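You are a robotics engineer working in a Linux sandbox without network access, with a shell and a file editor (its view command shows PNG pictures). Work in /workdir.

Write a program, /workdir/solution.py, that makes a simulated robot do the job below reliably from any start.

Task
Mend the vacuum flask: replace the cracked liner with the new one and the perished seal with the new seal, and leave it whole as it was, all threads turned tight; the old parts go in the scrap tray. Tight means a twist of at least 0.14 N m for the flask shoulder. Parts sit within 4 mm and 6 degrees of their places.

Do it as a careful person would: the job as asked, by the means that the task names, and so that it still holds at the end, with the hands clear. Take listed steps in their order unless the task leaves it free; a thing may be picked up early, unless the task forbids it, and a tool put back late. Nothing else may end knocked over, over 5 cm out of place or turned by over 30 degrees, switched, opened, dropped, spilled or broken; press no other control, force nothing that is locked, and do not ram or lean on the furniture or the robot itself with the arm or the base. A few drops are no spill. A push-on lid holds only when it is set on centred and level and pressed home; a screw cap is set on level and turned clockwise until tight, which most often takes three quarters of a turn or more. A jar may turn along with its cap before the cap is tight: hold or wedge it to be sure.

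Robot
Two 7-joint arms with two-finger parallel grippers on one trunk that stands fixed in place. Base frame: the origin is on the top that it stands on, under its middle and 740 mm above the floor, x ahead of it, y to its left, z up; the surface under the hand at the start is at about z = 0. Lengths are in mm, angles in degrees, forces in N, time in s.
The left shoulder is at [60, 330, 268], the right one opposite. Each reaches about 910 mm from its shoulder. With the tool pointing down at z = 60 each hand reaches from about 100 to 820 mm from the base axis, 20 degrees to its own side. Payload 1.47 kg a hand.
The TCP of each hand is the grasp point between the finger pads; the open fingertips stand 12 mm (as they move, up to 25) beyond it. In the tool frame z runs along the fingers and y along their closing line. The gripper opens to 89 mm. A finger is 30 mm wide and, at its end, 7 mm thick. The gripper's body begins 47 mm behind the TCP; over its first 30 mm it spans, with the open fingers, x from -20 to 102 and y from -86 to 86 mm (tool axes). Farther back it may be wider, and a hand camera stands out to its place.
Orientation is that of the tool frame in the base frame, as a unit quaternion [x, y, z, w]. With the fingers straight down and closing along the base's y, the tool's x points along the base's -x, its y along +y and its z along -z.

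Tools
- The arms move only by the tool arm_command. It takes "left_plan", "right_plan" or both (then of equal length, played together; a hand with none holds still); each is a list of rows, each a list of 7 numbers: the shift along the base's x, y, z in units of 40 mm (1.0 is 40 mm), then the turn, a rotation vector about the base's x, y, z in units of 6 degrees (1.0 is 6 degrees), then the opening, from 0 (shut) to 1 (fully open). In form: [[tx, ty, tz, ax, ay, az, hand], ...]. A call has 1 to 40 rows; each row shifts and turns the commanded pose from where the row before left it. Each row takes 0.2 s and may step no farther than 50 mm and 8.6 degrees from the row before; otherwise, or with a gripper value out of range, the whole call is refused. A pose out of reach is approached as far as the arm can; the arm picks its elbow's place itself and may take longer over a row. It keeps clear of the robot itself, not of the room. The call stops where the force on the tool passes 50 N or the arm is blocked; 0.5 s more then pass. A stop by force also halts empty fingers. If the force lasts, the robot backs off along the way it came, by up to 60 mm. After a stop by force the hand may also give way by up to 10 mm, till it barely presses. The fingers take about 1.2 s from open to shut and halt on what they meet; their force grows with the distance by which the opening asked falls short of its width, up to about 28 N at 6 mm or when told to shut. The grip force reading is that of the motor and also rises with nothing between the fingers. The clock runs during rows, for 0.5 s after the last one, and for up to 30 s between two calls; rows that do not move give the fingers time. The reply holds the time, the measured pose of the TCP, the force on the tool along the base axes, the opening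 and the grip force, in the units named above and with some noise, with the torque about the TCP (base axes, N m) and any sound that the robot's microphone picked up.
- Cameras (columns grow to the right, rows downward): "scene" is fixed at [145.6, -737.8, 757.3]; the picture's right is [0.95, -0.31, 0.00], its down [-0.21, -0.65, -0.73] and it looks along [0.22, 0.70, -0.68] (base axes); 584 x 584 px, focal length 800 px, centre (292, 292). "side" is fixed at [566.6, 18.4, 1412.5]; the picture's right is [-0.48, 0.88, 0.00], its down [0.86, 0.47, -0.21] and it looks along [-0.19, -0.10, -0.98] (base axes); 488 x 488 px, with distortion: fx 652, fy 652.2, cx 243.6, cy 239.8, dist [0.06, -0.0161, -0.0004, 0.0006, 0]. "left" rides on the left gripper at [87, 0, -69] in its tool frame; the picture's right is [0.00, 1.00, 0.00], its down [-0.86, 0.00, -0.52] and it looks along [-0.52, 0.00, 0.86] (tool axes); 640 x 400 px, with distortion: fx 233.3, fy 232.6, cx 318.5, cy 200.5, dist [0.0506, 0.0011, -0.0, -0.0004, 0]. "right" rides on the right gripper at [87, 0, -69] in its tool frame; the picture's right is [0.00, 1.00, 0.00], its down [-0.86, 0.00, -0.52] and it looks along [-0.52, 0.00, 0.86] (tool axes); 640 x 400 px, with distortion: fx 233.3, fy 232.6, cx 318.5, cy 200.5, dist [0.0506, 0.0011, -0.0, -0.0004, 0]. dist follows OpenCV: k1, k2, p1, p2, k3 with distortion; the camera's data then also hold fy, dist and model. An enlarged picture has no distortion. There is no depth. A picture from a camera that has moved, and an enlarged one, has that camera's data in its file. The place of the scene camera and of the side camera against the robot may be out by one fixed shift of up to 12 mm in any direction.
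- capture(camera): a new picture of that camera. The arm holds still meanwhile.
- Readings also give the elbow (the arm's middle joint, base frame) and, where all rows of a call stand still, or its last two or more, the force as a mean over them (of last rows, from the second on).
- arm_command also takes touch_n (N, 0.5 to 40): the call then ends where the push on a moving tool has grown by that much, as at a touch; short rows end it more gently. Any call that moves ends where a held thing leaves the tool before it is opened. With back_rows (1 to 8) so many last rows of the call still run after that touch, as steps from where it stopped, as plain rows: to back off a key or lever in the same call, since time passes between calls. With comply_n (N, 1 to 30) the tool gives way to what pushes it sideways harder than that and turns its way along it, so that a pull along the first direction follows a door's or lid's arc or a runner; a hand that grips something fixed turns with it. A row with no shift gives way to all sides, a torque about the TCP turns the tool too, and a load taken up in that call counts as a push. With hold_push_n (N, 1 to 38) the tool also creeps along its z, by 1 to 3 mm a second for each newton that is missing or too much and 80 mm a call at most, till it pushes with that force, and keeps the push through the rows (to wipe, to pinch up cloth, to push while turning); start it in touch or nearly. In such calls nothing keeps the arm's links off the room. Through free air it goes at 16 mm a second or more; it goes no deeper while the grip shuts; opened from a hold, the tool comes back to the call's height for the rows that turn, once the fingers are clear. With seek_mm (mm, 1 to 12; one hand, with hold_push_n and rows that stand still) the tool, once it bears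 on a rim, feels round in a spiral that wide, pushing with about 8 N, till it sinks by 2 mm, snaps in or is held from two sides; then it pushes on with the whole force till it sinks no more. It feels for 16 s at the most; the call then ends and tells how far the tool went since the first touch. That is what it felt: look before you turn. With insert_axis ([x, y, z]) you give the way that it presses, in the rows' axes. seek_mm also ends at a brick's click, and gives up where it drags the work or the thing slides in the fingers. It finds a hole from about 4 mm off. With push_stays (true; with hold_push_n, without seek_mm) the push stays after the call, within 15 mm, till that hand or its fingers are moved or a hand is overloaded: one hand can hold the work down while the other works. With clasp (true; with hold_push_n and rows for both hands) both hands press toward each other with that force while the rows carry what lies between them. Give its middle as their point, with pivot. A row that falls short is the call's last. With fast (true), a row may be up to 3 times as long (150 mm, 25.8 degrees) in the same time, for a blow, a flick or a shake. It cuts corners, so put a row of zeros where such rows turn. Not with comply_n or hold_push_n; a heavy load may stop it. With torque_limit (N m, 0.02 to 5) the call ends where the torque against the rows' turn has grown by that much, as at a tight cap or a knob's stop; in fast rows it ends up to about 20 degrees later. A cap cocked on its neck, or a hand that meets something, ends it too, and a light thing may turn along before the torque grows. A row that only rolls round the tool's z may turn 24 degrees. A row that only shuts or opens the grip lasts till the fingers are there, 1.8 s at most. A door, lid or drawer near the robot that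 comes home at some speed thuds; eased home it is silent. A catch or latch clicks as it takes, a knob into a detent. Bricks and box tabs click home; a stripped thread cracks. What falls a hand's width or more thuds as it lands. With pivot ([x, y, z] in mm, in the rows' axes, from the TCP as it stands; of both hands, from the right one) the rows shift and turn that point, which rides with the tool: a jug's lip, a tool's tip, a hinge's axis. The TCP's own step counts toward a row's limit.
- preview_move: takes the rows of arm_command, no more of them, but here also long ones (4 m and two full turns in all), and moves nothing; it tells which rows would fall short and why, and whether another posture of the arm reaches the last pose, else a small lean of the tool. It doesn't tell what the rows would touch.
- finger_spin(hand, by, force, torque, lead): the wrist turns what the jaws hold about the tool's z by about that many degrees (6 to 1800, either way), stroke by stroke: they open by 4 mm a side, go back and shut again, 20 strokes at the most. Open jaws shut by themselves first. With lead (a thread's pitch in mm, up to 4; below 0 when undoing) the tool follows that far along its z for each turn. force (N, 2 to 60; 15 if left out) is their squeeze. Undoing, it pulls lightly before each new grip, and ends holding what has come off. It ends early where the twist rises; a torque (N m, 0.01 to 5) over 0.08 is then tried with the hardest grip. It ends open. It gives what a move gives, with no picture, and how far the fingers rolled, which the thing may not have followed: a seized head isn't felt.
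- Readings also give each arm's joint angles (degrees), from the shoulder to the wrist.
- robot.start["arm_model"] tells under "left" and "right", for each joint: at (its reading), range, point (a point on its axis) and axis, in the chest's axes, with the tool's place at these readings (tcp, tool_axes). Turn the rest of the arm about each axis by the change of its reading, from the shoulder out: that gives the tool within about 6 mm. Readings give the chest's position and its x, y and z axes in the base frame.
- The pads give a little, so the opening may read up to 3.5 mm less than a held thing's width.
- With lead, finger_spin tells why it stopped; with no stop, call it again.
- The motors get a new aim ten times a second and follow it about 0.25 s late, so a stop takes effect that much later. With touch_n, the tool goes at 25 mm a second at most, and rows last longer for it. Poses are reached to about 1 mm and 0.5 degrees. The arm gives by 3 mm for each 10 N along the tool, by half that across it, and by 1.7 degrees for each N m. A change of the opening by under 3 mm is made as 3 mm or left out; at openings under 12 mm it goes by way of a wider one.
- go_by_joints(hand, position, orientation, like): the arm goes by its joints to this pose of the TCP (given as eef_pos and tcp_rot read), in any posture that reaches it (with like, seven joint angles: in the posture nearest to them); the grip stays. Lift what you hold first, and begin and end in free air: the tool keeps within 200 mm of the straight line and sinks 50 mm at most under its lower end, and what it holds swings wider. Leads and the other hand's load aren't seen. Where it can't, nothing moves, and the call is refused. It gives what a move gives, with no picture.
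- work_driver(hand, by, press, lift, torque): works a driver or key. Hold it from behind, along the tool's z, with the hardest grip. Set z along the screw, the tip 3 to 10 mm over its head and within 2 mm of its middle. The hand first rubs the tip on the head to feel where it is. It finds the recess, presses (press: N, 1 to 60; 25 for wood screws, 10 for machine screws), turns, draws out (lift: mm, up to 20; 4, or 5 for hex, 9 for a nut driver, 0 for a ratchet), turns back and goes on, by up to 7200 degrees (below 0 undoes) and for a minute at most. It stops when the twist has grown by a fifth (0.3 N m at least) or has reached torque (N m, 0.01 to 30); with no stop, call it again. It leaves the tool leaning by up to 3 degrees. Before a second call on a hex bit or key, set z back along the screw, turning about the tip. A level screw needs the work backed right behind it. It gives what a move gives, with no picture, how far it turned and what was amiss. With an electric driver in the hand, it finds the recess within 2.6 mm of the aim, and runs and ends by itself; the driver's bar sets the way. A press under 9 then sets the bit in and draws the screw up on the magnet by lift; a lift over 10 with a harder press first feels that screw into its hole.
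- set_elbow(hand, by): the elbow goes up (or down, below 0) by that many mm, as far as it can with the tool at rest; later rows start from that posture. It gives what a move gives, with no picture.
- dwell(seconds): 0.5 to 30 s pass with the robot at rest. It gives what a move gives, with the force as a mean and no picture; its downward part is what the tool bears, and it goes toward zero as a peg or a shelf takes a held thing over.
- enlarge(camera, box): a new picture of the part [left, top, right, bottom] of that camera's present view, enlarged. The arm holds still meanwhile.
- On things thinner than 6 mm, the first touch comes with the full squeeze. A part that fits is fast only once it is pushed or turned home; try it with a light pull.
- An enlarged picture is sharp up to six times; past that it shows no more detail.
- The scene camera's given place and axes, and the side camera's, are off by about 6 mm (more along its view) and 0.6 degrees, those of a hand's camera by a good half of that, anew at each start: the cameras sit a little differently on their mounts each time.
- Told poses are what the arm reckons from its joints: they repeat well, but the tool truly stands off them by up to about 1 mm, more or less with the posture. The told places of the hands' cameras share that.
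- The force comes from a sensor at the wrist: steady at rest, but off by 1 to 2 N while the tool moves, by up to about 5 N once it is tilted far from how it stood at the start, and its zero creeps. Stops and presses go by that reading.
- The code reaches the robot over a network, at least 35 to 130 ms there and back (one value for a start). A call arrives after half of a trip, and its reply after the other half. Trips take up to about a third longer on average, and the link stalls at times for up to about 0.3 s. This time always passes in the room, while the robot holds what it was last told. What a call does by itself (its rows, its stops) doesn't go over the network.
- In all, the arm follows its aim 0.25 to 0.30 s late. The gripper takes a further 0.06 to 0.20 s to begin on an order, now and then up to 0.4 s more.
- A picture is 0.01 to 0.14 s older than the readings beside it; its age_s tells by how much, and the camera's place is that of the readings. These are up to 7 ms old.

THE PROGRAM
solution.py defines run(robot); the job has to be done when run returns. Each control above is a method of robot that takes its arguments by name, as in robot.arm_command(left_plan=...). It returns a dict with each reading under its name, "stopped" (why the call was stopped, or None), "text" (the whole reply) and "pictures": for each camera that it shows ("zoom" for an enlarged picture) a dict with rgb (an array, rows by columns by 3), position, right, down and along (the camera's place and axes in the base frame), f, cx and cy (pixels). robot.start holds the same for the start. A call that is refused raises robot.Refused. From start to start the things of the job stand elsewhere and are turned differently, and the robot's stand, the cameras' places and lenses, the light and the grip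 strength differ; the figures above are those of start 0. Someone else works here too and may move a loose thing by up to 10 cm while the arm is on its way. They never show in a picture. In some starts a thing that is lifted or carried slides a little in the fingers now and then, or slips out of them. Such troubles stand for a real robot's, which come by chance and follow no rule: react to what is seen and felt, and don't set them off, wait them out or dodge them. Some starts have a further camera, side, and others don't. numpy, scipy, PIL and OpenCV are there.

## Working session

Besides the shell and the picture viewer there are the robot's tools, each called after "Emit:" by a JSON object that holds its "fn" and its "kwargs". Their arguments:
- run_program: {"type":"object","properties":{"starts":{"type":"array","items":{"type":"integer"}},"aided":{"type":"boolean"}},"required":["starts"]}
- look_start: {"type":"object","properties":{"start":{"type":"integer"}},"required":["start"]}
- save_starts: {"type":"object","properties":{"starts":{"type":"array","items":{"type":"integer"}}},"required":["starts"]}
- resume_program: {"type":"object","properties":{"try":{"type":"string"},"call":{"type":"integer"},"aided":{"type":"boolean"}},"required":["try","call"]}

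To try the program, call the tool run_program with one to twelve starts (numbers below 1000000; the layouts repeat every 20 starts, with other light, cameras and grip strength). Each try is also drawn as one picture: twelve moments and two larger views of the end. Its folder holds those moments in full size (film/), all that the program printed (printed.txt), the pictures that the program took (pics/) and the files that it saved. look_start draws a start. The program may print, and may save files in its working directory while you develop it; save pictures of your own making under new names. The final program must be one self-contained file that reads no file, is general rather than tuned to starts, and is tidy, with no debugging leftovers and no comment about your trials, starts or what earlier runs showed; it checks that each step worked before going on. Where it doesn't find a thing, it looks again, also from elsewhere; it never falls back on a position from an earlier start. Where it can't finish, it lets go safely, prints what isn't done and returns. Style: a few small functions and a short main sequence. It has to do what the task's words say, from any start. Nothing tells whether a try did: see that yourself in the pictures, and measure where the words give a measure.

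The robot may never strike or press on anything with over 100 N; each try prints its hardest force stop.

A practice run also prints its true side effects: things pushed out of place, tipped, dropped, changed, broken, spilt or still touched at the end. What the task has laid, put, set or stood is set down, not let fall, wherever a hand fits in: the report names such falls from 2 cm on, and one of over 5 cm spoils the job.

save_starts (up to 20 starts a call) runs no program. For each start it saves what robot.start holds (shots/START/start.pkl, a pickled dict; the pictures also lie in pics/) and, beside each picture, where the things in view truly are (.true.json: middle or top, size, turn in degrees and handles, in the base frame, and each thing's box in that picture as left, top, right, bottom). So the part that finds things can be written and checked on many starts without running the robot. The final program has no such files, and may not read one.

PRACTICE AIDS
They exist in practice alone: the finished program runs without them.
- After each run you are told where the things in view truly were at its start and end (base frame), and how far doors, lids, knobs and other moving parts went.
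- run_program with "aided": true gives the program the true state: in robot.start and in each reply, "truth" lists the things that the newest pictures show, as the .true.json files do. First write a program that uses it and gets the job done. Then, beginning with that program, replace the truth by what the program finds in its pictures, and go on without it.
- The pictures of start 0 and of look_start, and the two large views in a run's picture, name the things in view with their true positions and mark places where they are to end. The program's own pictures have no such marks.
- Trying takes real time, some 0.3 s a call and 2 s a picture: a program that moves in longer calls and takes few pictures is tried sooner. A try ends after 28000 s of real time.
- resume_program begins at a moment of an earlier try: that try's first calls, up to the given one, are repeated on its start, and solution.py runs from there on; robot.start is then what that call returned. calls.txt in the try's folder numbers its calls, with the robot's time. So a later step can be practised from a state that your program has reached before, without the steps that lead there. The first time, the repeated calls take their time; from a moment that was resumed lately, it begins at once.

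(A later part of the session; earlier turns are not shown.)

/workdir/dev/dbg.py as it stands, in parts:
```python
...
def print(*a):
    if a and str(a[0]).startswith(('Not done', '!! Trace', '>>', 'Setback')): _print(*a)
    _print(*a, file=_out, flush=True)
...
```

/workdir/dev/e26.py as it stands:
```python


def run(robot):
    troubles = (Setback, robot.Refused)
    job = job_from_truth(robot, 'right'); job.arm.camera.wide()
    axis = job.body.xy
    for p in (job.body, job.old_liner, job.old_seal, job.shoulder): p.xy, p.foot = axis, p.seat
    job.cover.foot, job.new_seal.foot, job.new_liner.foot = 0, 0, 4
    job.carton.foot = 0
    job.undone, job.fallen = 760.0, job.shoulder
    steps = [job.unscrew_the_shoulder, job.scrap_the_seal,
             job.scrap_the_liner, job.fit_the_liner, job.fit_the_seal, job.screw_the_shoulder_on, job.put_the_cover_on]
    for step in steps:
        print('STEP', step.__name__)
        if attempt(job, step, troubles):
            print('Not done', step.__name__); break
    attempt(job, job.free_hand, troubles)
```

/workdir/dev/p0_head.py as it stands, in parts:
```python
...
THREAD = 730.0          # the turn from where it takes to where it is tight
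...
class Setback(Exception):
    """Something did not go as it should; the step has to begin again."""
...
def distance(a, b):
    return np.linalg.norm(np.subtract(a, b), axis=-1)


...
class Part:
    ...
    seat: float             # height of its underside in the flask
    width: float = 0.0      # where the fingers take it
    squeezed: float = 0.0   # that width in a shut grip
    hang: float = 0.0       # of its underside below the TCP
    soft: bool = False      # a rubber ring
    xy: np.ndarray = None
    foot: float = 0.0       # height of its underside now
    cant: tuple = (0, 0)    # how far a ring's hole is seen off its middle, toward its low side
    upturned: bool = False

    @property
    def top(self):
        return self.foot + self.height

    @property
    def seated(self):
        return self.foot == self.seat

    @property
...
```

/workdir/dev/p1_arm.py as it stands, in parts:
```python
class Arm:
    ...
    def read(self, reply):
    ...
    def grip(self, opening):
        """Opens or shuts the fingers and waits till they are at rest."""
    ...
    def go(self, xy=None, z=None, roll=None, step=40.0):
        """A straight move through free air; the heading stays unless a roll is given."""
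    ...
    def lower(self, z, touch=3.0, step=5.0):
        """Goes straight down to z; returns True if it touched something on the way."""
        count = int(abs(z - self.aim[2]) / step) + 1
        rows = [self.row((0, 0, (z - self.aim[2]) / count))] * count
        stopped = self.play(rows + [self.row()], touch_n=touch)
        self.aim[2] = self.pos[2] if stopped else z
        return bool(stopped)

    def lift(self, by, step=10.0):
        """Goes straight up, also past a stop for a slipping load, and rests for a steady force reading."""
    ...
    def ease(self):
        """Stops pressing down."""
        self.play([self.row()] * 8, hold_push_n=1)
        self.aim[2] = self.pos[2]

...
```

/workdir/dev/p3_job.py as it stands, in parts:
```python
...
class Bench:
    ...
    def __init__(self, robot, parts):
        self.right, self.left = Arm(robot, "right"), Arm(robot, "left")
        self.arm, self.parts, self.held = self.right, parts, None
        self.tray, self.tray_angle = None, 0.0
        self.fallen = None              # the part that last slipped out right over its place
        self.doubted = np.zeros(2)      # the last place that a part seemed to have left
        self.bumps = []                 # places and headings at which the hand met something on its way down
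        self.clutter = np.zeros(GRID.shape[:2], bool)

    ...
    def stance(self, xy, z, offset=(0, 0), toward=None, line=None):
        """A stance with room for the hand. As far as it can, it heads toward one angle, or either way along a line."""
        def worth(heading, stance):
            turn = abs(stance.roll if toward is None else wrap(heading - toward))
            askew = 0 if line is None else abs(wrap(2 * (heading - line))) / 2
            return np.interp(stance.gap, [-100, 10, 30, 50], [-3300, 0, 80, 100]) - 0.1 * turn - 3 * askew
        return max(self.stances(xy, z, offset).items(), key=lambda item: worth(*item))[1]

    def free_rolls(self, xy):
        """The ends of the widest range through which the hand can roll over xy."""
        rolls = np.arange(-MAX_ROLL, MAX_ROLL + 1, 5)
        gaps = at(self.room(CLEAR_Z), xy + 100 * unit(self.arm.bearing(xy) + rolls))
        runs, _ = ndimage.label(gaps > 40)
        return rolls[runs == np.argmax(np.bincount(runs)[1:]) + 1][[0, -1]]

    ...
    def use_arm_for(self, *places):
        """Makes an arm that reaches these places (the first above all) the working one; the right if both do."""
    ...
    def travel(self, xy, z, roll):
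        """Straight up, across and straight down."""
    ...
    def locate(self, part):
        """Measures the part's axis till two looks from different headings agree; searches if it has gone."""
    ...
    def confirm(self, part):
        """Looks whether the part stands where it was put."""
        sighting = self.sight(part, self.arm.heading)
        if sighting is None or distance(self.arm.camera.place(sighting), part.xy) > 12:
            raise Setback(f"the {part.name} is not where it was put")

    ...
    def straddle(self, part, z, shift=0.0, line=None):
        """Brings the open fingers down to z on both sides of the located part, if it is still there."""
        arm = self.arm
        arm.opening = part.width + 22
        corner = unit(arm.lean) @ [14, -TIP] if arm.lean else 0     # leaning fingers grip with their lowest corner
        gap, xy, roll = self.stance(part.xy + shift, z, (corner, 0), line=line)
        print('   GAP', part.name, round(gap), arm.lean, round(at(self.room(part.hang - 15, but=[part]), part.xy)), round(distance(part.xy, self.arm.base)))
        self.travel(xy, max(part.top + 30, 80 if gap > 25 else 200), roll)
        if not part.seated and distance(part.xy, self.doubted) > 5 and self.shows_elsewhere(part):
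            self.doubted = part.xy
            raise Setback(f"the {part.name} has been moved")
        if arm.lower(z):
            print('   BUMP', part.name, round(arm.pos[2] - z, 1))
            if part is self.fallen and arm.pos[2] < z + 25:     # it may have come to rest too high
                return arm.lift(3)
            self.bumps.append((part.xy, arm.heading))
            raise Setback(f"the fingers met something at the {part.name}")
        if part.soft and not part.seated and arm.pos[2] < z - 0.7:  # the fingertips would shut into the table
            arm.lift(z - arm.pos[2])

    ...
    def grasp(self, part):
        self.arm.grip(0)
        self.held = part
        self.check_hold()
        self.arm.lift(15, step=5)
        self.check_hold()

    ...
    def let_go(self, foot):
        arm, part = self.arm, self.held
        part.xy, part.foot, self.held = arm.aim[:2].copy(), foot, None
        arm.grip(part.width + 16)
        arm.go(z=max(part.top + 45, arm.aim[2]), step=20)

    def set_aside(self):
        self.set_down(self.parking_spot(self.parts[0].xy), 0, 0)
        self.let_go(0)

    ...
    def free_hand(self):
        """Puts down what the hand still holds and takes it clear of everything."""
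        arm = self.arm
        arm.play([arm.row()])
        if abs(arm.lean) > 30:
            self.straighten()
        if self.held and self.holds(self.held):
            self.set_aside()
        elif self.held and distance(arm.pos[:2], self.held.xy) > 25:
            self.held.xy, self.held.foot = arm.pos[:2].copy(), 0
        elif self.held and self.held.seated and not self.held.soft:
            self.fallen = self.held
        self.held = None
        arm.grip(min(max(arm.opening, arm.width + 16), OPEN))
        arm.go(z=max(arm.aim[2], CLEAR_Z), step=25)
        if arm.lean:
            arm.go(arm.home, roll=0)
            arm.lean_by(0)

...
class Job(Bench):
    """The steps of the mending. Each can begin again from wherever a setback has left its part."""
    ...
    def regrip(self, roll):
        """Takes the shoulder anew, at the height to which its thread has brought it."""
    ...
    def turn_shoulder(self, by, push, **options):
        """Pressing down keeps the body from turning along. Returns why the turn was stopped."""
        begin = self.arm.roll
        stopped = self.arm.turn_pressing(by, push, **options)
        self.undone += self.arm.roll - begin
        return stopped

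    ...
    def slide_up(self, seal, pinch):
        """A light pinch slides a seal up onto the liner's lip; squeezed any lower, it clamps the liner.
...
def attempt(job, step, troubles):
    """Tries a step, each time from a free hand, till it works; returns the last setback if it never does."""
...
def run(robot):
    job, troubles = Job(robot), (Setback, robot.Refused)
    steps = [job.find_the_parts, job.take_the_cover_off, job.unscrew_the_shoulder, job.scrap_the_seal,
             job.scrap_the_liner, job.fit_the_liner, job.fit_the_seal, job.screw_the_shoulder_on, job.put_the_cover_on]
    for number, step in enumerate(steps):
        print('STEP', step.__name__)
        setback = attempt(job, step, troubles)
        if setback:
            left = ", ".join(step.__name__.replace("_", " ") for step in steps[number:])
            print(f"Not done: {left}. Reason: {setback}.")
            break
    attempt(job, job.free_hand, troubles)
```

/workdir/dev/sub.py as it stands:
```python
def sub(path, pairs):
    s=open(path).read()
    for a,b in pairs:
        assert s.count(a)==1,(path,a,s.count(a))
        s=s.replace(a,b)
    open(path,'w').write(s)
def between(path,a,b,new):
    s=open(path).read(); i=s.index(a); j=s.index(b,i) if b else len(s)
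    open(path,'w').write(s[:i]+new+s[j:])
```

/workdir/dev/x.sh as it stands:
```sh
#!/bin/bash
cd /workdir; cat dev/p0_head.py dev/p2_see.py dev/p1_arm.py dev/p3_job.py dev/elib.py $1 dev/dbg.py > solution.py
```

```bash
cd /workdir; head -120 runs/085_start154/log.txt | cut -c1-230
```

```text
      T tray [333.0, 200.0, 4.0] 90.0
      T flask body [399.0, -130.0, 68.0] yaw -27.0 tilt 0 [0.0, 135.0]
      T new liner [391.0, -330.0, 96.0] yaw -80.0 tilt 0 [4.0, 189.0]
      T new seal [233.0, -150.0, 6.0] yaw -101.0 tilt 0 [0.0, 12.0]
      T flask cover [200.0, -5.0, 36.0] yaw -52.0 tilt 0 [0.0, 72.0]
      T flask shoulder [373.0, -121.0, 181.0] yaw -20.0 tilt 4 [133.0, 228.0]
      T liner carton [391.0, -330.0, 25.0] yaw -80.0 tilt 0 [0.0, 50.0]
      T flask leaflet [560.0, 206.0, 133.0] yaw -90.0 tilt 0 [0.0, 265.0]
      T scrap tray [333.0, 200.0, 18.0] yaw -90.0 tilt 0 [0.0, 35.0]
   1 r capture :
      T pouring ring [375.0, -120.0, 226.0] yaw -21.0 tilt 4 [213.0, 238.0]
      T cork stopper [375.0, -120.0, 222.0] yaw -22.0 tilt 4 [191.0, 252.0]
   2 r capture :
   3 r capture :
STEP unscrew_the_shoulder
   4  163.7 r 14  p=[340.0, -200.2, 430.3] h=25 F=[0.5, 0.0, -0.2] M=[0.0, 0.06, 0.0] w=16.0 g=0.1 j=[11, -29, 9, 110, 5, 98, -6]
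   5  164.8 r go_by_joints  p=[340.3, -200.2, 429.9] h=25 F=[0.3, 0.0, -0.3] M=[0.0, 0.04, 0.0] w=16.0 g=0.1 j=[25, -29, 0, 110, 0, 98, 0]
   6  167.9 r 12  p=[406.0, -200.4, 337.4] h=110 F=[0.6, 0.1, -0.1] M=[-0.02, 0.08, 0.0] w=16.0 g=0.1 j=[39, -22, -15, 120, -6, 81, -84]
   7 r enlarge locate:flask shoulder
   PEAK sight [ 374.1 -120.9] 0.8
   SIGHT flask shoulder [374.3, -120.72] 
   8  173.4 r 23  p=[344.7, -39.3, 337.5] h=-70 F=[0.3, -0.1, -0.2] M=[0.01, 0.04, 0.01] w=16.0 g=0.0 j=[21, -15, 21, 113, 5, 81, 111]
   9 r enlarge locate:flask shoulder
   PEAK sight [ 376.7 -116.5] 0.65
   SIGHT flask shoulder [377.18, -116.16] 
   LOCATED flask shoulder [375.74, -118.43] err [2.7 2.6] cam [-1.64, 2.14, 0.0, -0.0]
   GAP flask shoulder 130 0.0 -93 380
  10  176.9 r 13  p=[375.2, -118.7, 300.6] h=30 F=[0.3, 0.0, -0.2] M=[-0.01, 0.04, 0.0] w=73.3 g=0.1 j=[30, -19, 3, 124, 1, 75, 3]
  11  178.2 r 3  p=[375.7, -118.5, 265.5] h=30 F=[0.4, -0.1, -0.3] M=[0.02, 0.05, 0.0] w=73.3 g=0.1 j=[30, -19, 4, 130, 1, 69, 3]
  12  181.8 r 15 {'touch_n': 3.0} p=[376.0, -118.7, 205.2] h=30 F=[0.3, -0.1, -0.1] M=[0.01, 0.04, 0.0] w=73.3 g=0.0 j=[30, -16, 4, 137, 1, 59, 3] STOP stopped in row 15 (right hand): the force on the tool changed by as much as wa
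   BUMP flask shoulder 4.2
  13  183.3 r 4  p=[375.9, -118.6, 208.1] h=30 F=[0.26, -0.1, -0.22] M=[-0.01, 0.03, 0.01] w=73.6 g=0.1 j=[30, -16, 4, 137, 1, 59, 3]
  14  185.0 r 3  p=[375.9, -118.6, 208.0] h=30 F=[0.29, -0.09, -0.26] M=[0.02, 0.06, 0.01] w=63.4 g=0.0 j=[30, -16, 4, 137, 1, 59, 3]
  15  186.2 r 2 {'touch_n': 3.0} p=[376.3, -118.2, 204.8] h=30 F=[0.3, -0.1, 0.6] M=[0.0, 0.06, 0.0] w=63.4 g=0.1 j=[30, -16, 4, 137, 1, 59, 3] STOP stopped in row 2 (right hand): the force on the tool changed by as much as was as
  16  190.3 r 17  p=[376.0, -118.6, 205.1] h=-96 F=[-1.1, 0.4, 0.5] M=[0.02, 0.08, 0.02] w=63.7 g=0.9 j=[13, -16, 20, 137, 7, 59, 124]
  17  192.0 r 3  p=[376.8, -118.4, 204.6] h=-96 F=[0.26, -0.14, 0.22] M=[0.01, 0.07, -0.01] w=50.6 g=23.5 j=[13, -16, 20, 137, 6, 59, 124]
  18  194.0 r 7 {'hold_push_n': 16, 'torque_limit': 0.08} p=[379.9, -118.2, 202.5] h=-90 F=[0.2, -1.3, -0.2] M=[-0.03, 0.13, 0.02] w=50.6 g=22.9 j=[13, -16, 19, 137, 6, 58, 118] STOP stopped in row 7 (right hand): the torque grew 
  19  196.2 r 8 {'hold_push_n': 1} p=[380.0, -118.6, 202.4] h=-90 F=[0.29, -1.2, 0.92] M=[-0.02, 0.14, 0.01] w=50.6 g=23.0 j=[13, -16, 19, 137, 7, 58, 118]
  20  198.1 r 6  p=[380.1, -118.3, 208.8] h=-90 F=[0.22, -0.08, -4.37] M=[-0.07, 0.06, 0.0] w=50.6 g=23.1 j=[13, -17, 19, 137, 7, 59, 118]
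   UNSCREW 766.8984713100597 stopped in row 7 (right hand): the torque grew by the amount asked; the commanded pose is now the measured one -4.15
  21  200.0 r 6 {'touch_n': 4.5} p=[381.0, -118.0, 202.3] h=-90 F=[0.4, 0.9, -0.5] M=[0.03, 0.02, 0.0] w=50.6 g=23.2 j=[13, -16, 19, 137, 7, 58, 117] STOP stopped in row 6 (right hand): the force on the tool changed by as much as 
  22  201.7 r 3  p=[381.0, -118.0, 202.3] h=-90 F=[0.34, 0.12, -0.1] M=[-0.01, 0.02, 0.0] w=63.4 g=0.0 j=[13, -16, 19, 137, 7, 58, 117]
  23  202.7 r 2 {'touch_n': 3.0} p=[380.7, -118.1, 204.4] h=-90 F=[0.3, -0.2, 0.0] M=[0.02, 0.05, 0.0] w=63.4 g=0.0 j=[13, -16, 19, 137, 7, 58, 117]
  24  204.0 r 3  p=[380.6, -118.2, 204.2] h=-97 F=[0.3, 0.0, 0.1] M=[0.0, 0.05, 0.0] w=63.4 g=0.2 j=[12, -16, 20, 136, 6, 59, 125]
  25  205.6 r 3  p=[380.1, -118.2, 204.4] h=-97 F=[-0.3, -0.01, 0.17] M=[-0.01, 0.04, 0.01] w=50.9 g=23.3 j=[12, -16, 20, 136, 7, 59, 125]
  26  207.8 r 7 {'hold_push_n': 16, 'torque_limit': 0.08} p=[383.9, -117.0, 203.8] h=-80 F=[-0.6, 0.7, 0.3] M=[0.02, 0.1, -0.01] w=49.3 g=19.8 j=[14, -16, 18, 137, 6, 58, 108] STOP stopped in row 7 (right hand): the torque grew by
  27  210.0 r 8 {'hold_push_n': 1} p=[384.1, -117.5, 203.8] h=-80 F=[-0.6, 0.85, 0.99] M=[0.07, 0.13, 0.01] w=49.3 g=19.7 j=[14, -16, 18, 137, 6, 58, 108]
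  28  211.9 r 6  p=[384.5, -117.8, 211.4] h=-80 F=[0.18, -0.07, -4.42] M=[-0.08, 0.03, 0.0] w=49.3 g=19.2 j=[14, -16, 18, 136, 6, 59, 108]
   UNSCREW 783.5519226974089 stopped in row 7 (right hand): the torque grew by the amount asked; the commanded pose is now the measured one -4.2
  29  213.7 r 6 {'touch_n': 4.5} p=[384.3, -117.4, 203.6] h=-80 F=[0.4, -0.1, -2.7] M=[-0.09, 0.05, 0.01] w=49.3 g=19.5 j=[14, -16, 18, 137, 6, 58, 108] STOP stopped in row 6 (right hand): the force on the tool changed by as much 
  30  215.4 r 3  p=[384.3, -117.4, 203.6] h=-80 F=[0.24, -0.12, -0.64] M=[-0.01, 0.07, 0.0] w=63.4 g=0.0 j=[14, -16, 18, 137, 6, 58, 108]
  31  216.4 r 2 {'touch_n': 3.0} p=[384.3, -117.4, 203.6] h=-80 F=[0.2, -0.1, -0.2] M=[0.0, 0.02, 0.0] w=63.4 g=0.1 j=[14, -16, 18, 137, 6, 58, 108]
  32  217.9 r 4  p=[384.2, -117.2, 204.5] h=-97 F=[0.4, 0.0, -0.1] M=[0.01, 0.06, 0.0] w=63.4 g=0.1 j=[11, -15, 21, 136, 6, 59, 125]
  33  219.8 r 3  p=[384.0, -117.0, 204.3] h=-97 F=[-0.72, -0.39, 0.27] M=[0.01, 0.04, 0.01] w=49.3 g=24.1 j=[11, -15, 21, 136, 6, 59, 125]
  34  221.8 r 7 {'hold_push_n': 16, 'torque_limit': 0.08} p=[387.1, -114.9, 203.6] h=-86 F=[-0.8, -0.1, 0.6] M=[0.04, 0.18, 0.01] w=49.3 g=23.2 j=[12, -14, 20, 136, 6, 58, 114] STOP stopped in row 7 (right hand): the torque grew b
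  35  224.1 r 8 {'hold_push_n': 1} p=[386.9, -114.9, 203.6] h=-86 F=[-0.41, -0.05, 0.89] M=[0.03, 0.09, 0.01] w=49.3 g=23.1 j=[12, -15, 20, 136, 6, 58, 114]
  36  225.9 r 6  p=[387.1, -115.5, 211.0] h=-86 F=[0.21, -0.09, -4.54] M=[-0.09, 0.06, -0.01] w=49.3 g=23.7 j=[12, -15, 20, 135, 6, 59, 114]
   UNSCREW 794.520718031682 stopped in row 7 (right hand): the torque grew by the amount asked; the commanded pose is now the measured one -4.32
  37  227.7 r 6 {'touch_n': 4.5} p=[388.0, -115.6, 203.5] h=-86 F=[0.4, -0.2, -2.8] M=[-0.02, 0.07, 0.0] w=49.3 g=23.9 j=[12, -14, 20, 136, 6, 58, 114] STOP stopped in row 6 (right hand): the force on the tool changed by as much a
  38  229.4 r 3  p=[387.9, -115.6, 203.5] h=-86 F=[0.26, -0.07, -0.54] M=[0.01, 0.03, 0.0] w=63.4 g=0.0 j=[12, -14, 20, 136, 6, 58, 114]
  39  230.5 r 2 {'touch_n': 3.0} p=[388.0, -115.5, 204.5] h=-86 F=[0.1, 0.0, -0.2] M=[0.0, 0.02, 0.0] w=63.4 g=0.1 j=[12, -15, 20, 135, 6, 58, 114]
  40  232.0 r 4  p=[387.7, -114.9, 204.1] h=-96 F=[0.1, 0.0, -0.2] M=[0.0, 0.02, 0.0] w=63.4 g=0.1 j=[11, -14, 21, 135, 6, 59, 125]
  41  233.8 r 3  p=[387.2, -115.2, 204.2] h=-96 F=[-0.48, 0.07, 0.14] M=[0.07, 0.02, 0.02] w=49.6 g=23.7 j=[11, -14, 21, 135, 6, 59, 125]
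  42  236.1 r 7 {'hold_push_n': 16, 'torque_limit': 0.08} p=[390.7, -113.9, 203.3] h=-76 F=[-1.0, -0.6, 0.1] M=[-0.01, 0.07, 0.01] w=48.3 g=20.3 j=[13, -14, 19, 135, 6, 58, 104] STOP stopped in row 7 (right hand): the torque grew 
  43  238.3 r 8 {'hold_push_n': 1} p=[390.6, -114.0, 203.3] h=-76 F=[-0.14, -0.17, 0.91] M=[-0.03, 0.02, 0.0] w=48.3 g=21.2 j=[13, -14, 19, 135, 6, 58, 104]
  44  240.2 r 6  p=[390.7, -113.9, 210.7] h=-76 F=[0.09, -0.04, -4.54] M=[-0.12, 0.01, 0.0] w=48.3 g=20.2 j=[13, -14, 19, 134, 6, 59, 104]
   UNSCREW 815.3282934742922 stopped in row 7 (right hand): the torque grew by the amount asked; the commanded pose is now the measured one -4.32
  45  242.0 r 6 {'touch_n': 4.5} p=[390.8, -113.5, 203.4] h=-76 F=[0.3, -0.5, -2.7] M=[-0.02, 0.03, -0.01] w=48.3 g=20.9 j=[13, -14, 19, 135, 6, 58, 105] STOP stopped in row 6 (right hand): the force on the tool changed by as much
  46  243.4 r 3  p=[390.8, -113.5, 203.3] h=-76 F=[0.27, -0.21, -0.55] M=[0.03, 0.06, 0.0] w=63.4 g=0.0 j=[13, -14, 19, 135, 6, 58, 105]
  47  244.5 r 2 {'touch_n': 3.0} p=[390.8, -113.4, 204.4] h=-76 F=[0.4, -0.3, 0.0] M=[0.04, 0.06, 0.0] w=63.4 g=0.1 j=[13, -14, 19, 135, 6, 58, 105]
  48  246.2 r 5  p=[390.6, -114.3, 204.0] h=-97 F=[-0.8, -0.3, 0.3] M=[0.01, 0.06, 0.03] w=63.7 g=0.6 j=[10, -14, 22, 134, 6, 58, 125]
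  49  247.8 r 3  p=[391.0, -113.8, 203.5] h=-97 F=[-0.62, -0.2, 0.33] M=[0.02, 0.0, 0.01] w=48.3 g=22.8 j=[10, -13, 22, 134, 6, 59, 125]
  50  250.0 r 7 {'hold_push_n': 16, 'torque_limit': 0.08} p=[393.7, -110.2, 202.9] h=-81 F=[-1.4, -0.5, 1.5] M=[-0.01, 0.13, 0.01] w=48.3 g=23.2 j=[12, -13, 20, 134, 6, 58, 109] STOP stopped in row 7 (right hand): the torque grew 
  51  252.2 r 8 {'hold_push_n': 1} p=[393.3, -110.3, 202.8] h=-81 F=[-0.73, -0.31, 0.97] M=[0.01, 0.07, 0.01] w=48.3 g=23.0 j=[12, -13, 20, 134, 6, 58, 109]
  52  254.1 r 6  p=[393.4, -110.9, 210.9] h=-81 F=[0.19, -0.18, -4.53] M=[-0.08, 0.03, 0.0] w=48.3 g=23.6 j=[12, -14, 20, 133, 6, 59, 109]
   UNSCREW 831.3639587569595 stopped in row 7 (right hand): the torque grew by the amount asked; the commanded pose is now the measured one -4.3100000000000005
  53  256.0 r 6 {'touch_n': 4.5} p=[393.9, -110.8, 202.8] h=-81 F=[-0.2, -0.2, -2.4] M=[0.0, 0.03, 0.01] w=48.3 g=23.4 j=[12, -13, 20, 134, 6, 58, 109] STOP stopped in row 6 (right hand): the force on the tool changed by as much a
  54  257.6 r 3  p=[393.9, -110.8, 202.8] h=-81 F=[0.05, -0.18, -0.46] M=[0.01, 0.02, 0.0] w=63.4 g=0.1 j=[12, -13, 20, 134, 6, 58, 109]
  55  258.7 r 2 {'touch_n': 3.0} p=[393.9, -110.6, 203.8] h=-81 F=[0.2, -0.3, -0.1] M=[0.04, 0.03, 0.0] w=63.4 g=0.0 j=[12, -13, 20, 134, 6, 58, 109]
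  56  260.1 r 4  p=[394.2, -110.9, 204.8] h=-96 F=[0.1, -0.3, -0.2] M=[0.03, 0.01, 0.0] w=63.4 g=0.0 j=[10, -13, 22, 133, 6, 59, 125]
  57  262.0 r 3  p=[393.7, -110.9, 205.0] h=-96 F=[-0.99, -0.64, 1.7] M=[0.03, 0.07, 0.02] w=46.4 g=23.5 j=[10, -13, 22, 133, 6, 59, 125]
  58  264.2 r 7 {'hold_push_n': 16, 'torque_limit': 0.08} p=[398.0, -109.5, 204.4] h=-76 F=[0.2, -1.4, 0.9] M=[-0.01, 0.02, -0.01] w=25.3 g=1.5 j=[12, -12, 20, 134, 5, 57, 105] STOP stopped in row 7 (right hand): the torque grew b
  59  266.4 r 8 {'hold_push_n': 1} p=[397.8, -109.4, 204.5] h=-76 F=[0.15, -1.6, 0.94] M=[0.01, 0.05, 0.01] w=0.0 g=18.2 j=[12, -12, 20, 134, 5, 57, 105]
  60  267.4 r 6  p=[397.8, -110.0, 211.1] h=-76 F=[0.2, -0.9, -0.5] M=[-0.01, 0.0, 0.0] w=0.0 g=18.7 j=[12, -13, 20, 133, 5, 58, 105] STOP stopped in row 3 (right hand): the held thing left the tool; the commanded pose is now the 
  61  268.9 r 4  p=[397.7, -110.3, 212.5] h=-76 F=[0.26, -0.97, -0.63] M=[-0.02, 0.02, 0.0] w=0.0 g=18.2 j=[12, -13, 20, 133, 5, 59, 105]
   UNSCREW 852.0559766978714 stopped in row 7 (right hand): the torque grew by the amount asked; the commanded pose is now the measured one -0.41000000000000003
  62  270.2 r 3  p=[397.7, -110.3, 212.5] h=-76 F=[0.23, -1.06, -0.29] M=[0.0, 0.02, 0.0] w=0.0 g=18.1 j=[12, -13, 20, 133, 5, 59, 105]
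Setback: the flask shoulder is not in the hand.
  63  271.0 r 1  p=[397.7, -110.3, 212.5] h=-76 F=[0.24, -1.06, -0.23] M=[0.0, 0.02, 0.0] w=0.0 g=18.0 j=[12, -13, 20, 133, 5, 59, 105]
  64  272.7 r 3  p=[397.6, -110.5, 212.6] h=-76 F=[0.16, -1.28, 0.31] M=[0.0, 0.03, 0.01] w=16.0 g=0.2 j=[12, -13, 20, 133, 5, 59, 105]
  65  274.5 r 6  p=[397.7, -110.1, 300.0] h=-76 F=[0.1, -0.3, -0.2] M=[0.04, 0.02, -0.01] w=16.0 g=0.1 j=[11, -16, 19, 120, 6, 74, 104]
  66  278.0 r 14  p=[340.7, -198.8, 430.1] h=25 F=[0.1, -0.2, -0.3] M=[0.03, 0.01, -0.01] w=16.0 g=0.0 j=[26, -29, -1, 110, 0, 98, 0]
  67  278.9 r go_by_joints  p=[339.7, -199.6, 430.0] h=25 F=[0.0, -0.2, -0.4] M=[0.03, 0.01, -0.01] w=16.0 g=0.0 j=[26, -29, -1, 110, 0, 98, 0]
  68  282.0 r 12  p=[404.2, -202.2, 336.2] h=110 F=[0.2, -0.2, -0.1] M=[0.02, 0.03, -0.01] w=16.0 g=0.1 j=[41, -23, -17, 120, -6, 82, -84]
  69 r enlarge locate:flask shoulder
      T flask body [407.0, -67.0, 68.0] yaw 21.0 tilt 0 [0.0, 135.0]
      T pouring ring [383.0, -75.0, 217.0] yaw -5.0 tilt 0 [207.0, 227.0]
      T cork stopper [384.0, -75.0, 213.0] yaw -27.0 tilt 0 [184.0, 242.0]
      T flask shoulder [384.0, -76.0, 172.0] yaw 23.0 tilt 0 [129.0, 215.0]
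   PEAK sight [381.1 -78.8] 0.17
  70  284.1 r 6  p=[345.0, -65.9, 429.9] h=120 F=[0.1, -0.3, -0.3] M=[0.05, 0.02, 0.0] w=16.0 g=0.1 j=[49, -14, -5, 98, -1, 96, -76]
  71 r capture look_round:flask shoulder
  72  289.5 r 23  p=[404.6, -169.7, 429.9] h=-60 F=[0.1, 0.0, -0.2] M=[-0.01, 0.02, 0.0] w=16.0 g=0.1 j=[22, -16, 2, 100, 1, 96, 84]
  73 r capture look_round:flask shoulder
   PEAK search [ 403.7 -114.4] 0.07
   PEAK search [383.7 -76.4] 0.3
  74  291.8 r 6  p=[316.3, -17.8, 336.7] h=-40 F=[0.2, -0.3, -0.3] M=[0.05, 0.03, -0.01] w=16.0 g=0.1 j=[32, -15, 16, 114, 4, 81, 86]
  75 r enlarge locate:flask shoulder
   PEAK sight [383.1 -72.2] 0.91
   SIGHT flask shoulder [383.36, -75.04] 
  76  297.3 r 23  p=[451.2, -134.3, 336.7] h=140 F=[0.2, -0.3, -0.2] M=[0.03, 0.02, -0.01] w=16.0 g=0.0 j=[38, -8, -10, 108, -1, 80, -112]
  77 r enlarge locate:flask shoulder
   PEAK sight [383.4 -77.4] 0.92
   SIGHT flask shoulder [383.65, -74.95] 
   LOCATED flask shoulder [383.51, -74.99] err [-0.5  1. ] cam [-1.68, 2.08, 0.0, 0.0]
   GAP flask shoulder 175 0.0 -94 412
  78  300.8 r 13  p=[383.8, -75.3, 299.6] h=40 F=[0.1, -0.3, -0.2] M=[0.03, 0.02, 0.0] w=73.0 g=0.2 j=[37, -13, 1, 119, 0, 74, -2]
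  79  302.1 r 3  p=[383.4, -75.5, 266.3] h=40 F=[0.2, -0.2, -0.3] M=[0.03, 0.03, 0.0] w=73.0 g=0.1 j=[37, -12, 2, 124, 0, 69, -2]
  80  305.7 r 15 {'touch_n': 3.0} p=[383.8, -75.0, 201.4] h=40 F=[0.1, -0.1, -0.3] M=[0.02, 0.02, 0.0] w=73.0 g=0.0 j=[36, -9, 2, 131, 0, 58, -2]
  81  307.4 r 3  p=[383.9, -75.0, 201.4] h=40 F=[0.19, -0.1, -0.23] M=[0.01, 0.02, -0.01] w=62.7 g=0.0 j=[36, -9, 2, 131, 0, 58, -2]
```

```bash
cd /workdir; grep -h "UNSCREW" runs/08[23]_*/log.txt | awk '{print $2, $NF}' | sort -k2 -n | awk '{printf "%.0f:%.1f  ", $1, $2}'; echo
python - <<'E'
import sys; sys.path.insert(0,'dev')
from sub import sub, between
between('dev/p3_job.py', '    def unscrew_the_shoulder(self):', '    def slide_up(self', '''    def lift_off(self, empty):
        """The weight on a short lift tells whether the gripped shoulder is off; if so, it is set aside."""
        arm = self.arm
        arm.lift(8, step=4)
        print('   UNSCREW', self.undone, arm.push - empty)
        if arm.push < empty - 2.4:
            arm.lower(arm.aim[2] - 12, touch=4.5, step=3)
            return False
        self.grasp(self.shoulder)
        self.set_aside()
        self.confirm(self.shoulder)
        return True

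    def unscrew_the_shoulder(self):
        shoulder = self.shoulder
        if not shoulder.seated:
            return
        self.use_arm_for(shoulder.xy)
        self.locate(shoulder)
        self.straddle(shoulder, shoulder.foot + shoulder.hang + 3)
        arm, empty, (first, last) = self.arm, self.arm.push, self.free_rolls(shoulder.xy)
        if self.undone > THREAD - 30:
            arm.grip(0)
            if self.lift_off(empty):
                return
        while self.undone < 2 * THREAD:
            self.regrip(first)
            if self.undone < 36:
                self.turn_shoulder(36, 32, step=2)
            stopped = self.turn_shoulder(last - arm.roll if self.undone < THREAD else 30, 16, step=16, torque_limit=0.08)
            arm.ease()
            if (stopped or self.undone > THREAD - 30) and self.lift_off(empty):
                return
        self.undone = 0.0
        raise Setback("the flask shoulder does not come off")

''')
E
sed -n '/def lift_off/,/def slide_up/p' dev/p3_job.py | tail -8
python - <<'E'
import re
s=open('/workdir/dev/e26.py').read()
s=s.replace('''job.unscrew_the_shoulder, job.scrap_the_seal,
             job.scrap_the_liner, job.fit_the_liner, job.fit_the_seal, job.screw_the_shoulder_on, job.put_the_cover_on]''','job.unscrew_the_shoulder, job.scrap_the_seal]')
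open('/workdir/dev/e26.py','w').write(s)
E
dev/x.sh dev/e26.py
```

```text
720:-4.3  720:-4.3  742:-1.2  742:-1.1  740:-1.0  748:-1.0  737:-1.0  742:-0.9  751:-0.9  740:-0.9  745:-0.9  742:-0.9  749:-0.9  746:-0.8  741:-0.8  749:-0.8  741:-0.8  745:-0.7  753:-0.7  731:-0.7  737:-0.7  740:-0.6  754:-0.6  738:-0.6  744:-0.5  747:-0.5  
            stopped = self.turn_shoulder(last - arm.roll if self.undone < THREAD else 30, 16, step=16, torque_limit=0.08)
            arm.ease()
            if (stopped or self.undone > THREAD - 30) and self.lift_off(empty):
                return
        self.undone = 0.0
        raise Setback("the flask shoulder does not come off")

    def slide_up(self, seal, pinch):
```

Emit:
{"fn": "resume_program", "kwargs": {"try": "084_start154", "call": 66, "aided": true}}

```text
start 154: the program ran to its end; ended at 294 s after 74 calls; force stops 0; side effects: none; picture: runs/086_start154/film.png
truly, at the start (base frame, mm): flask body middle [395.0, -136.0, 68.0], turned -39.0 degrees; new liner middle [391.0, -330.0, 96.0], turned -80.0 degrees; new seal middle [233.0, -150.0, 6.0], turned -101.0 degrees; flask cover middle [375.0, -120.0, 207.0], turned -39.0 degrees; flask shoulder middle [375.0, -120.0, 166.0], turned -39.0 degrees; scrap tray top [333.0, 200.0, 4.0], turned 90.0 degrees; flask leaflet middle [560.0, 206.0, 133.0], turned -90.0 degrees; liner carton middle [391.0, -330.0, 25.0], turned -80.0 degrees; scrap tray middle [333.0, 200.0, 18.0], turned -90.0 degrees
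truly, at the end (base frame, mm): flask body middle [399.0, -130.0, 68.0], turned -26.0 degrees; new liner middle [391.0, -330.0, 96.0], turned -80.0 degrees; new seal middle [233.0, -150.0, 6.0], turned -101.0 degrees; pouring ring middle [563.0, -211.0, 88.0], turned -26.0 degrees; cork stopper middle [562.0, -212.0, 84.0], turned -26.0 degrees; flask cover middle [200.0, -5.0, 36.0], turned -52.0 degrees; flask shoulder middle [563.0, -211.0, 43.0], turned -26.0 degrees; cracked liner middle [376.0, -119.0, 103.0], turned -26.0 degrees; perished seal middle [381.0, 205.0, 10.0], turned -22.0 degrees; scrap tray top [333.0, 200.0, 4.0], turned 90.0 degrees; scrap tray middle [333.0, 200.0, 18.0], turned -90.0 degrees
```

```bash
cd /workdir; sed -n 26,62p runs/086_start154/log.txt | cut -c1-170
```

```text
   LOCATED flask shoulder [375.67, -118.43] err [2.7 2.6] cam [-1.65, 2.14, 0.0, -0.0]
   GAP flask shoulder 130 0.0 -93 380
  10  176.9 r 13  p=[375.7, -118.6, 300.2] h=30 F=[0.2, 0.0, -0.3] M=[0.0, 0.03, 0.0] w=73.3 g=0.1 j=[30, -19, 3, 124, 1, 75, 3]
  11  178.2 r 3  p=[375.5, -118.7, 266.3] h=30 F=[0.4, 0.0, -0.3] M=[-0.01, 0.06, 0.01] w=73.6 g=0.1 j=[30, -19, 4, 129, 1, 69, 3]
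  12  181.9 r 15 {'touch_n': 3.0} p=[376.1, -118.7, 205.2] h=30 F=[0.1, -0.1, 0.1] M=[0.0, 0.03, 0.0] w=73.3 g=0.0 j=[30, -16, 4, 137, 1, 59, 3] STOP stopped in row 15 (r
   BUMP flask shoulder 4.2
  13  183.3 r 4  p=[375.8, -118.8, 208.2] h=30 F=[0.27, -0.11, -0.23] M=[-0.01, 0.04, 0.01] w=73.6 g=0.1 j=[30, -16, 4, 137, 1, 59, 3]
  14  185.2 r 3  p=[375.8, -118.7, 208.7] h=30 F=[0.23, -0.15, 0.09] M=[0.03, 0.06, 0.01] w=51.2 g=23.5 j=[30, -16, 4, 137, 1, 59, 3]
  15  187.1 r 6  p=[376.0, -118.3, 216.7] h=30 F=[0.5, 0.06, -1.03] M=[0.01, 0.04, 0.0] w=51.2 g=23.5 j=[30, -16, 4, 136, 1, 61, 3]
   UNSCREW 760.0 -0.8
  16  188.3 r 3  p=[376.0, -118.3, 216.7] h=30 F=[0.42, 0.01, -1.01] M=[0.02, 0.02, 0.0] w=51.2 g=23.9 j=[30, -16, 4, 136, 1, 61, 3]
  17  190.4 r 7  p=[375.6, -118.6, 231.7] h=30 F=[0.29, -0.11, -0.95] M=[0.01, 0.03, 0.0] w=51.2 g=23.4 j=[29, -17, 4, 134, 1, 63, 3]
   PEAK parking_spot [ 565. -210.] 123.97
  18  191.9 r 4  p=[375.5, -118.5, 302.9] h=30 F=[0.3, 0.0, -0.8] M=[0.0, 0.03, 0.0] w=50.9 g=22.3 j=[29, -19, 4, 124, 1, 75, 2]
  19  195.0 r 12  p=[564.8, -209.9, 303.2] h=30 F=[0.1, -0.1, -1.0] M=[0.0, 0.02, 0.0] w=50.9 g=22.5 j=[19, 8, -6, 95, 1, 77, -17]
  20  197.3 r 8  p=[565.3, -209.7, 99.8] h=30 F=[0.3, -0.1, -0.6] M=[0.01, 0.04, 0.0] w=50.9 g=22.2 j=[18, 19, -5, 116, 2, 46, -18]
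  21  198.9 r 5 {'touch_n': 2.5} p=[564.4, -210.3, 83.4] h=30 F=[0.3, 0.1, -0.9] M=[-0.02, 0.03, 0.01] w=50.9 g=22.8 j=[18, 20, -5, 116, 2, 44, -18]
  22  200.8 r 10 {'touch_n': 2.5} p=[565.6, -209.9, 75.8] h=30 F=[-0.2, -0.1, 0.5] M=[0.02, 0.01, 0.0] w=50.9 g=21.9 j=[18, 21, -5, 116, 3, 42, -18] STOP stopped in row 6
  23  202.5 r 3  p=[565.7, -209.9, 75.8] h=30 F=[0.18, -0.03, 0.0] M=[0.02, 0.02, -0.01] w=66.9 g=0.0 j=[18, 21, -5, 116, 3, 42, -18]
  24  204.4 r 6  p=[564.6, -210.1, 158.0] h=30 F=[0.2, -0.1, -0.2] M=[0.0, 0.02, -0.01] w=66.9 g=0.0 j=[18, 13, -5, 112, 1, 54, -18]
  25  206.5 r 7  p=[564.5, -210.2, 300.2] h=30 F=[0.4, 0.0, -0.2] M=[0.0, 0.07, -0.01] w=66.9 g=0.1 j=[18, 8, -5, 96, 1, 76, -17]
  26  207.9 r 4  p=[486.7, -252.2, 300.0] h=30 F=[0.5, -0.1, 0.0] M=[0.02, 0.07, 0.01] w=66.9 g=0.0 j=[16, -9, -6, 115, -1, 74, -19]
  27 r enlarge confirm:flask shoulder
      T pouring ring [563.0, -211.0, 88.0] yaw -26.0 tilt 0 [78.0, 98.0]
      T cork stopper [562.0, -212.0, 84.0] yaw -26.0 tilt 0 [55.0, 113.0]
      T flask shoulder [563.0, -211.0, 43.0] yaw -26.0 tilt 0 [0.0, 86.0]
      T spares carton [633.0, -530.0, 60.0] yaw -86.0 tilt 0 [0.0, 120.0]
   PEAK sight [ 559.  -210.6] 0.91
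   SIGHT flask shoulder [561.68, -211.67] 
STEP scrap_the_seal
  28  210.2 r 7  p=[339.5, -200.1, 430.6] h=25 F=[0.3, -0.3, -0.2] M=[0.05, 0.05, -0.01] w=66.9 g=0.0 j=[19, -29, 4, 110, 2, 99, -2]
  29  211.1 r go_by_joints  p=[339.7, -200.4, 430.1] h=25 F=[0.3, 0.0, -0.2] M=[0.0, 0.04, 0.0] w=66.9 g=0.1 j=[24, -29, 0, 110, 0, 99, 0]
  30  213.6 r 9  p=[340.8, 85.3, 429.8] h=-30 F=[0.3, -0.3, -0.2] M=[0.05, 0.05, 0.0] w=66.9 g=0.1 j=[31, 10, 30, 72, -6, 99, 90]
  31 r capture look_round:perished seal
      T cracked liner [376.0, -119.0, 103.0] yaw -26.0 tilt 0 [10.0, 195.0]
      T perished seal [375.0, -119.0, 192.0] yaw -26.0 tilt 0 [186.0, 198.0]
  32  219.2 r 24  p=[232.6, 135.2, 429.9] h=160 F=[0.6, 0.0, 0.0] M=[0.0, 0.08, 0.01] w=66.9 g=0.1 j=[28, 11, 50, 74, -9, 99, -84]
```

```bash
cd /workdir; python - <<'E'
import sys; sys.path.insert(0,'dev')
from sub import sub
sub('dev/p3_job.py', [
('''            if part is self.fallen and arm.pos[2] < z + 25:     # it may have come to rest too high
                return arm.lift(3)
''','''            if part.slipped and part.seated and not part.soft and arm.pos[2] < z + 25:
                return arm.lift(3)      # it has fallen onto the flask and rests too high
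'''),
('''        self.fallen = None              # the part that last slipped out right over its place
''',''),
('''        elif self.held and distance(arm.pos[:2], self.held.xy) > 25:
            self.held.xy, self.held.foot = arm.pos[:2].copy(), 0
        elif self.held and self.held.seated and not self.held.soft:
            self.fallen = self.held
''','''        elif self.held:
            self.held.slipped = True
            if distance(arm.pos[:2], self.held.xy) > 25:
                self.held.xy, self.held.foot = arm.pos[:2].copy(), 0
'''),
('''        part.xy, part.foot, self.held = arm.aim[:2].copy(), foot, None
''','''        part.xy, part.foot, part.slipped, self.held = arm.aim[:2].copy(), foot, False, None
'''),
])
sub('dev/p0_head.py', [('''    upturned: bool = False
''','''    upturned: bool = False
    slipped: bool = False   # out of the fingers, since it was last put down
''')])
E
cat > dev/e27.py <<'E'


def run(robot):
    job, troubles = Job(robot), (Setback, robot.Refused)
    rng = np.random.default_rng()
    todo = {'aside': [job.cover, job.shoulder, job.shoulder], 'down': [job.shoulder, job.cover]}
    plain_down = job.set_down
    def set_down(xy, foot, rim, roll=None):
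        part, arm = job.held, job.arm
        kind = 'aside' if foot == 0 else 'down'
        if part in todo[kind] and (kind == 'down' or part.seated):
            todo[kind].remove(part)
            up = rng.uniform(50, 105) if part is job.shoulder else rng.uniform(40, 80)
            z = part.seat + part.hang + up
            if kind == 'down':
                job.travel(xy, max(z, rim + part.hang + 25), job.stance(xy, z, toward=arm.heading).roll if roll is None else roll)
            arm.go(arm.aim[:2] + rng.uniform(-1.5, 1.5, 2), z, step=20)
            arm.grip(part.width + 8); arm.go(z=z + 60); arm.grip(0)
            robot.capture(camera=arm.side); robot.capture(camera='scene'); t = robot.T[part.name]
            print('>>', kind, part.name, 'from', round(up), 'z', t['centre'][2], 'tilt', t['tilt'])
            raise Setback('dropped')
        return plain_down(xy, foot, rim, roll)
    job.set_down = set_down
    steps = [job.find_the_parts, job.take_the_cover_off, job.unscrew_the_shoulder, job.scrap_the_seal,
             job.scrap_the_liner, job.fit_the_liner, job.fit_the_seal, job.screw_the_shoulder_on, job.put_the_cover_on]
    for step in steps:
        print('STEP', step.__name__)
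        if attempt(job, step, troubles):
            print('Not done', step.__name__); break
    attempt(job, job.free_hand, troubles)
E
dev/x.sh dev/e27.py
```

```text
(no output)
```

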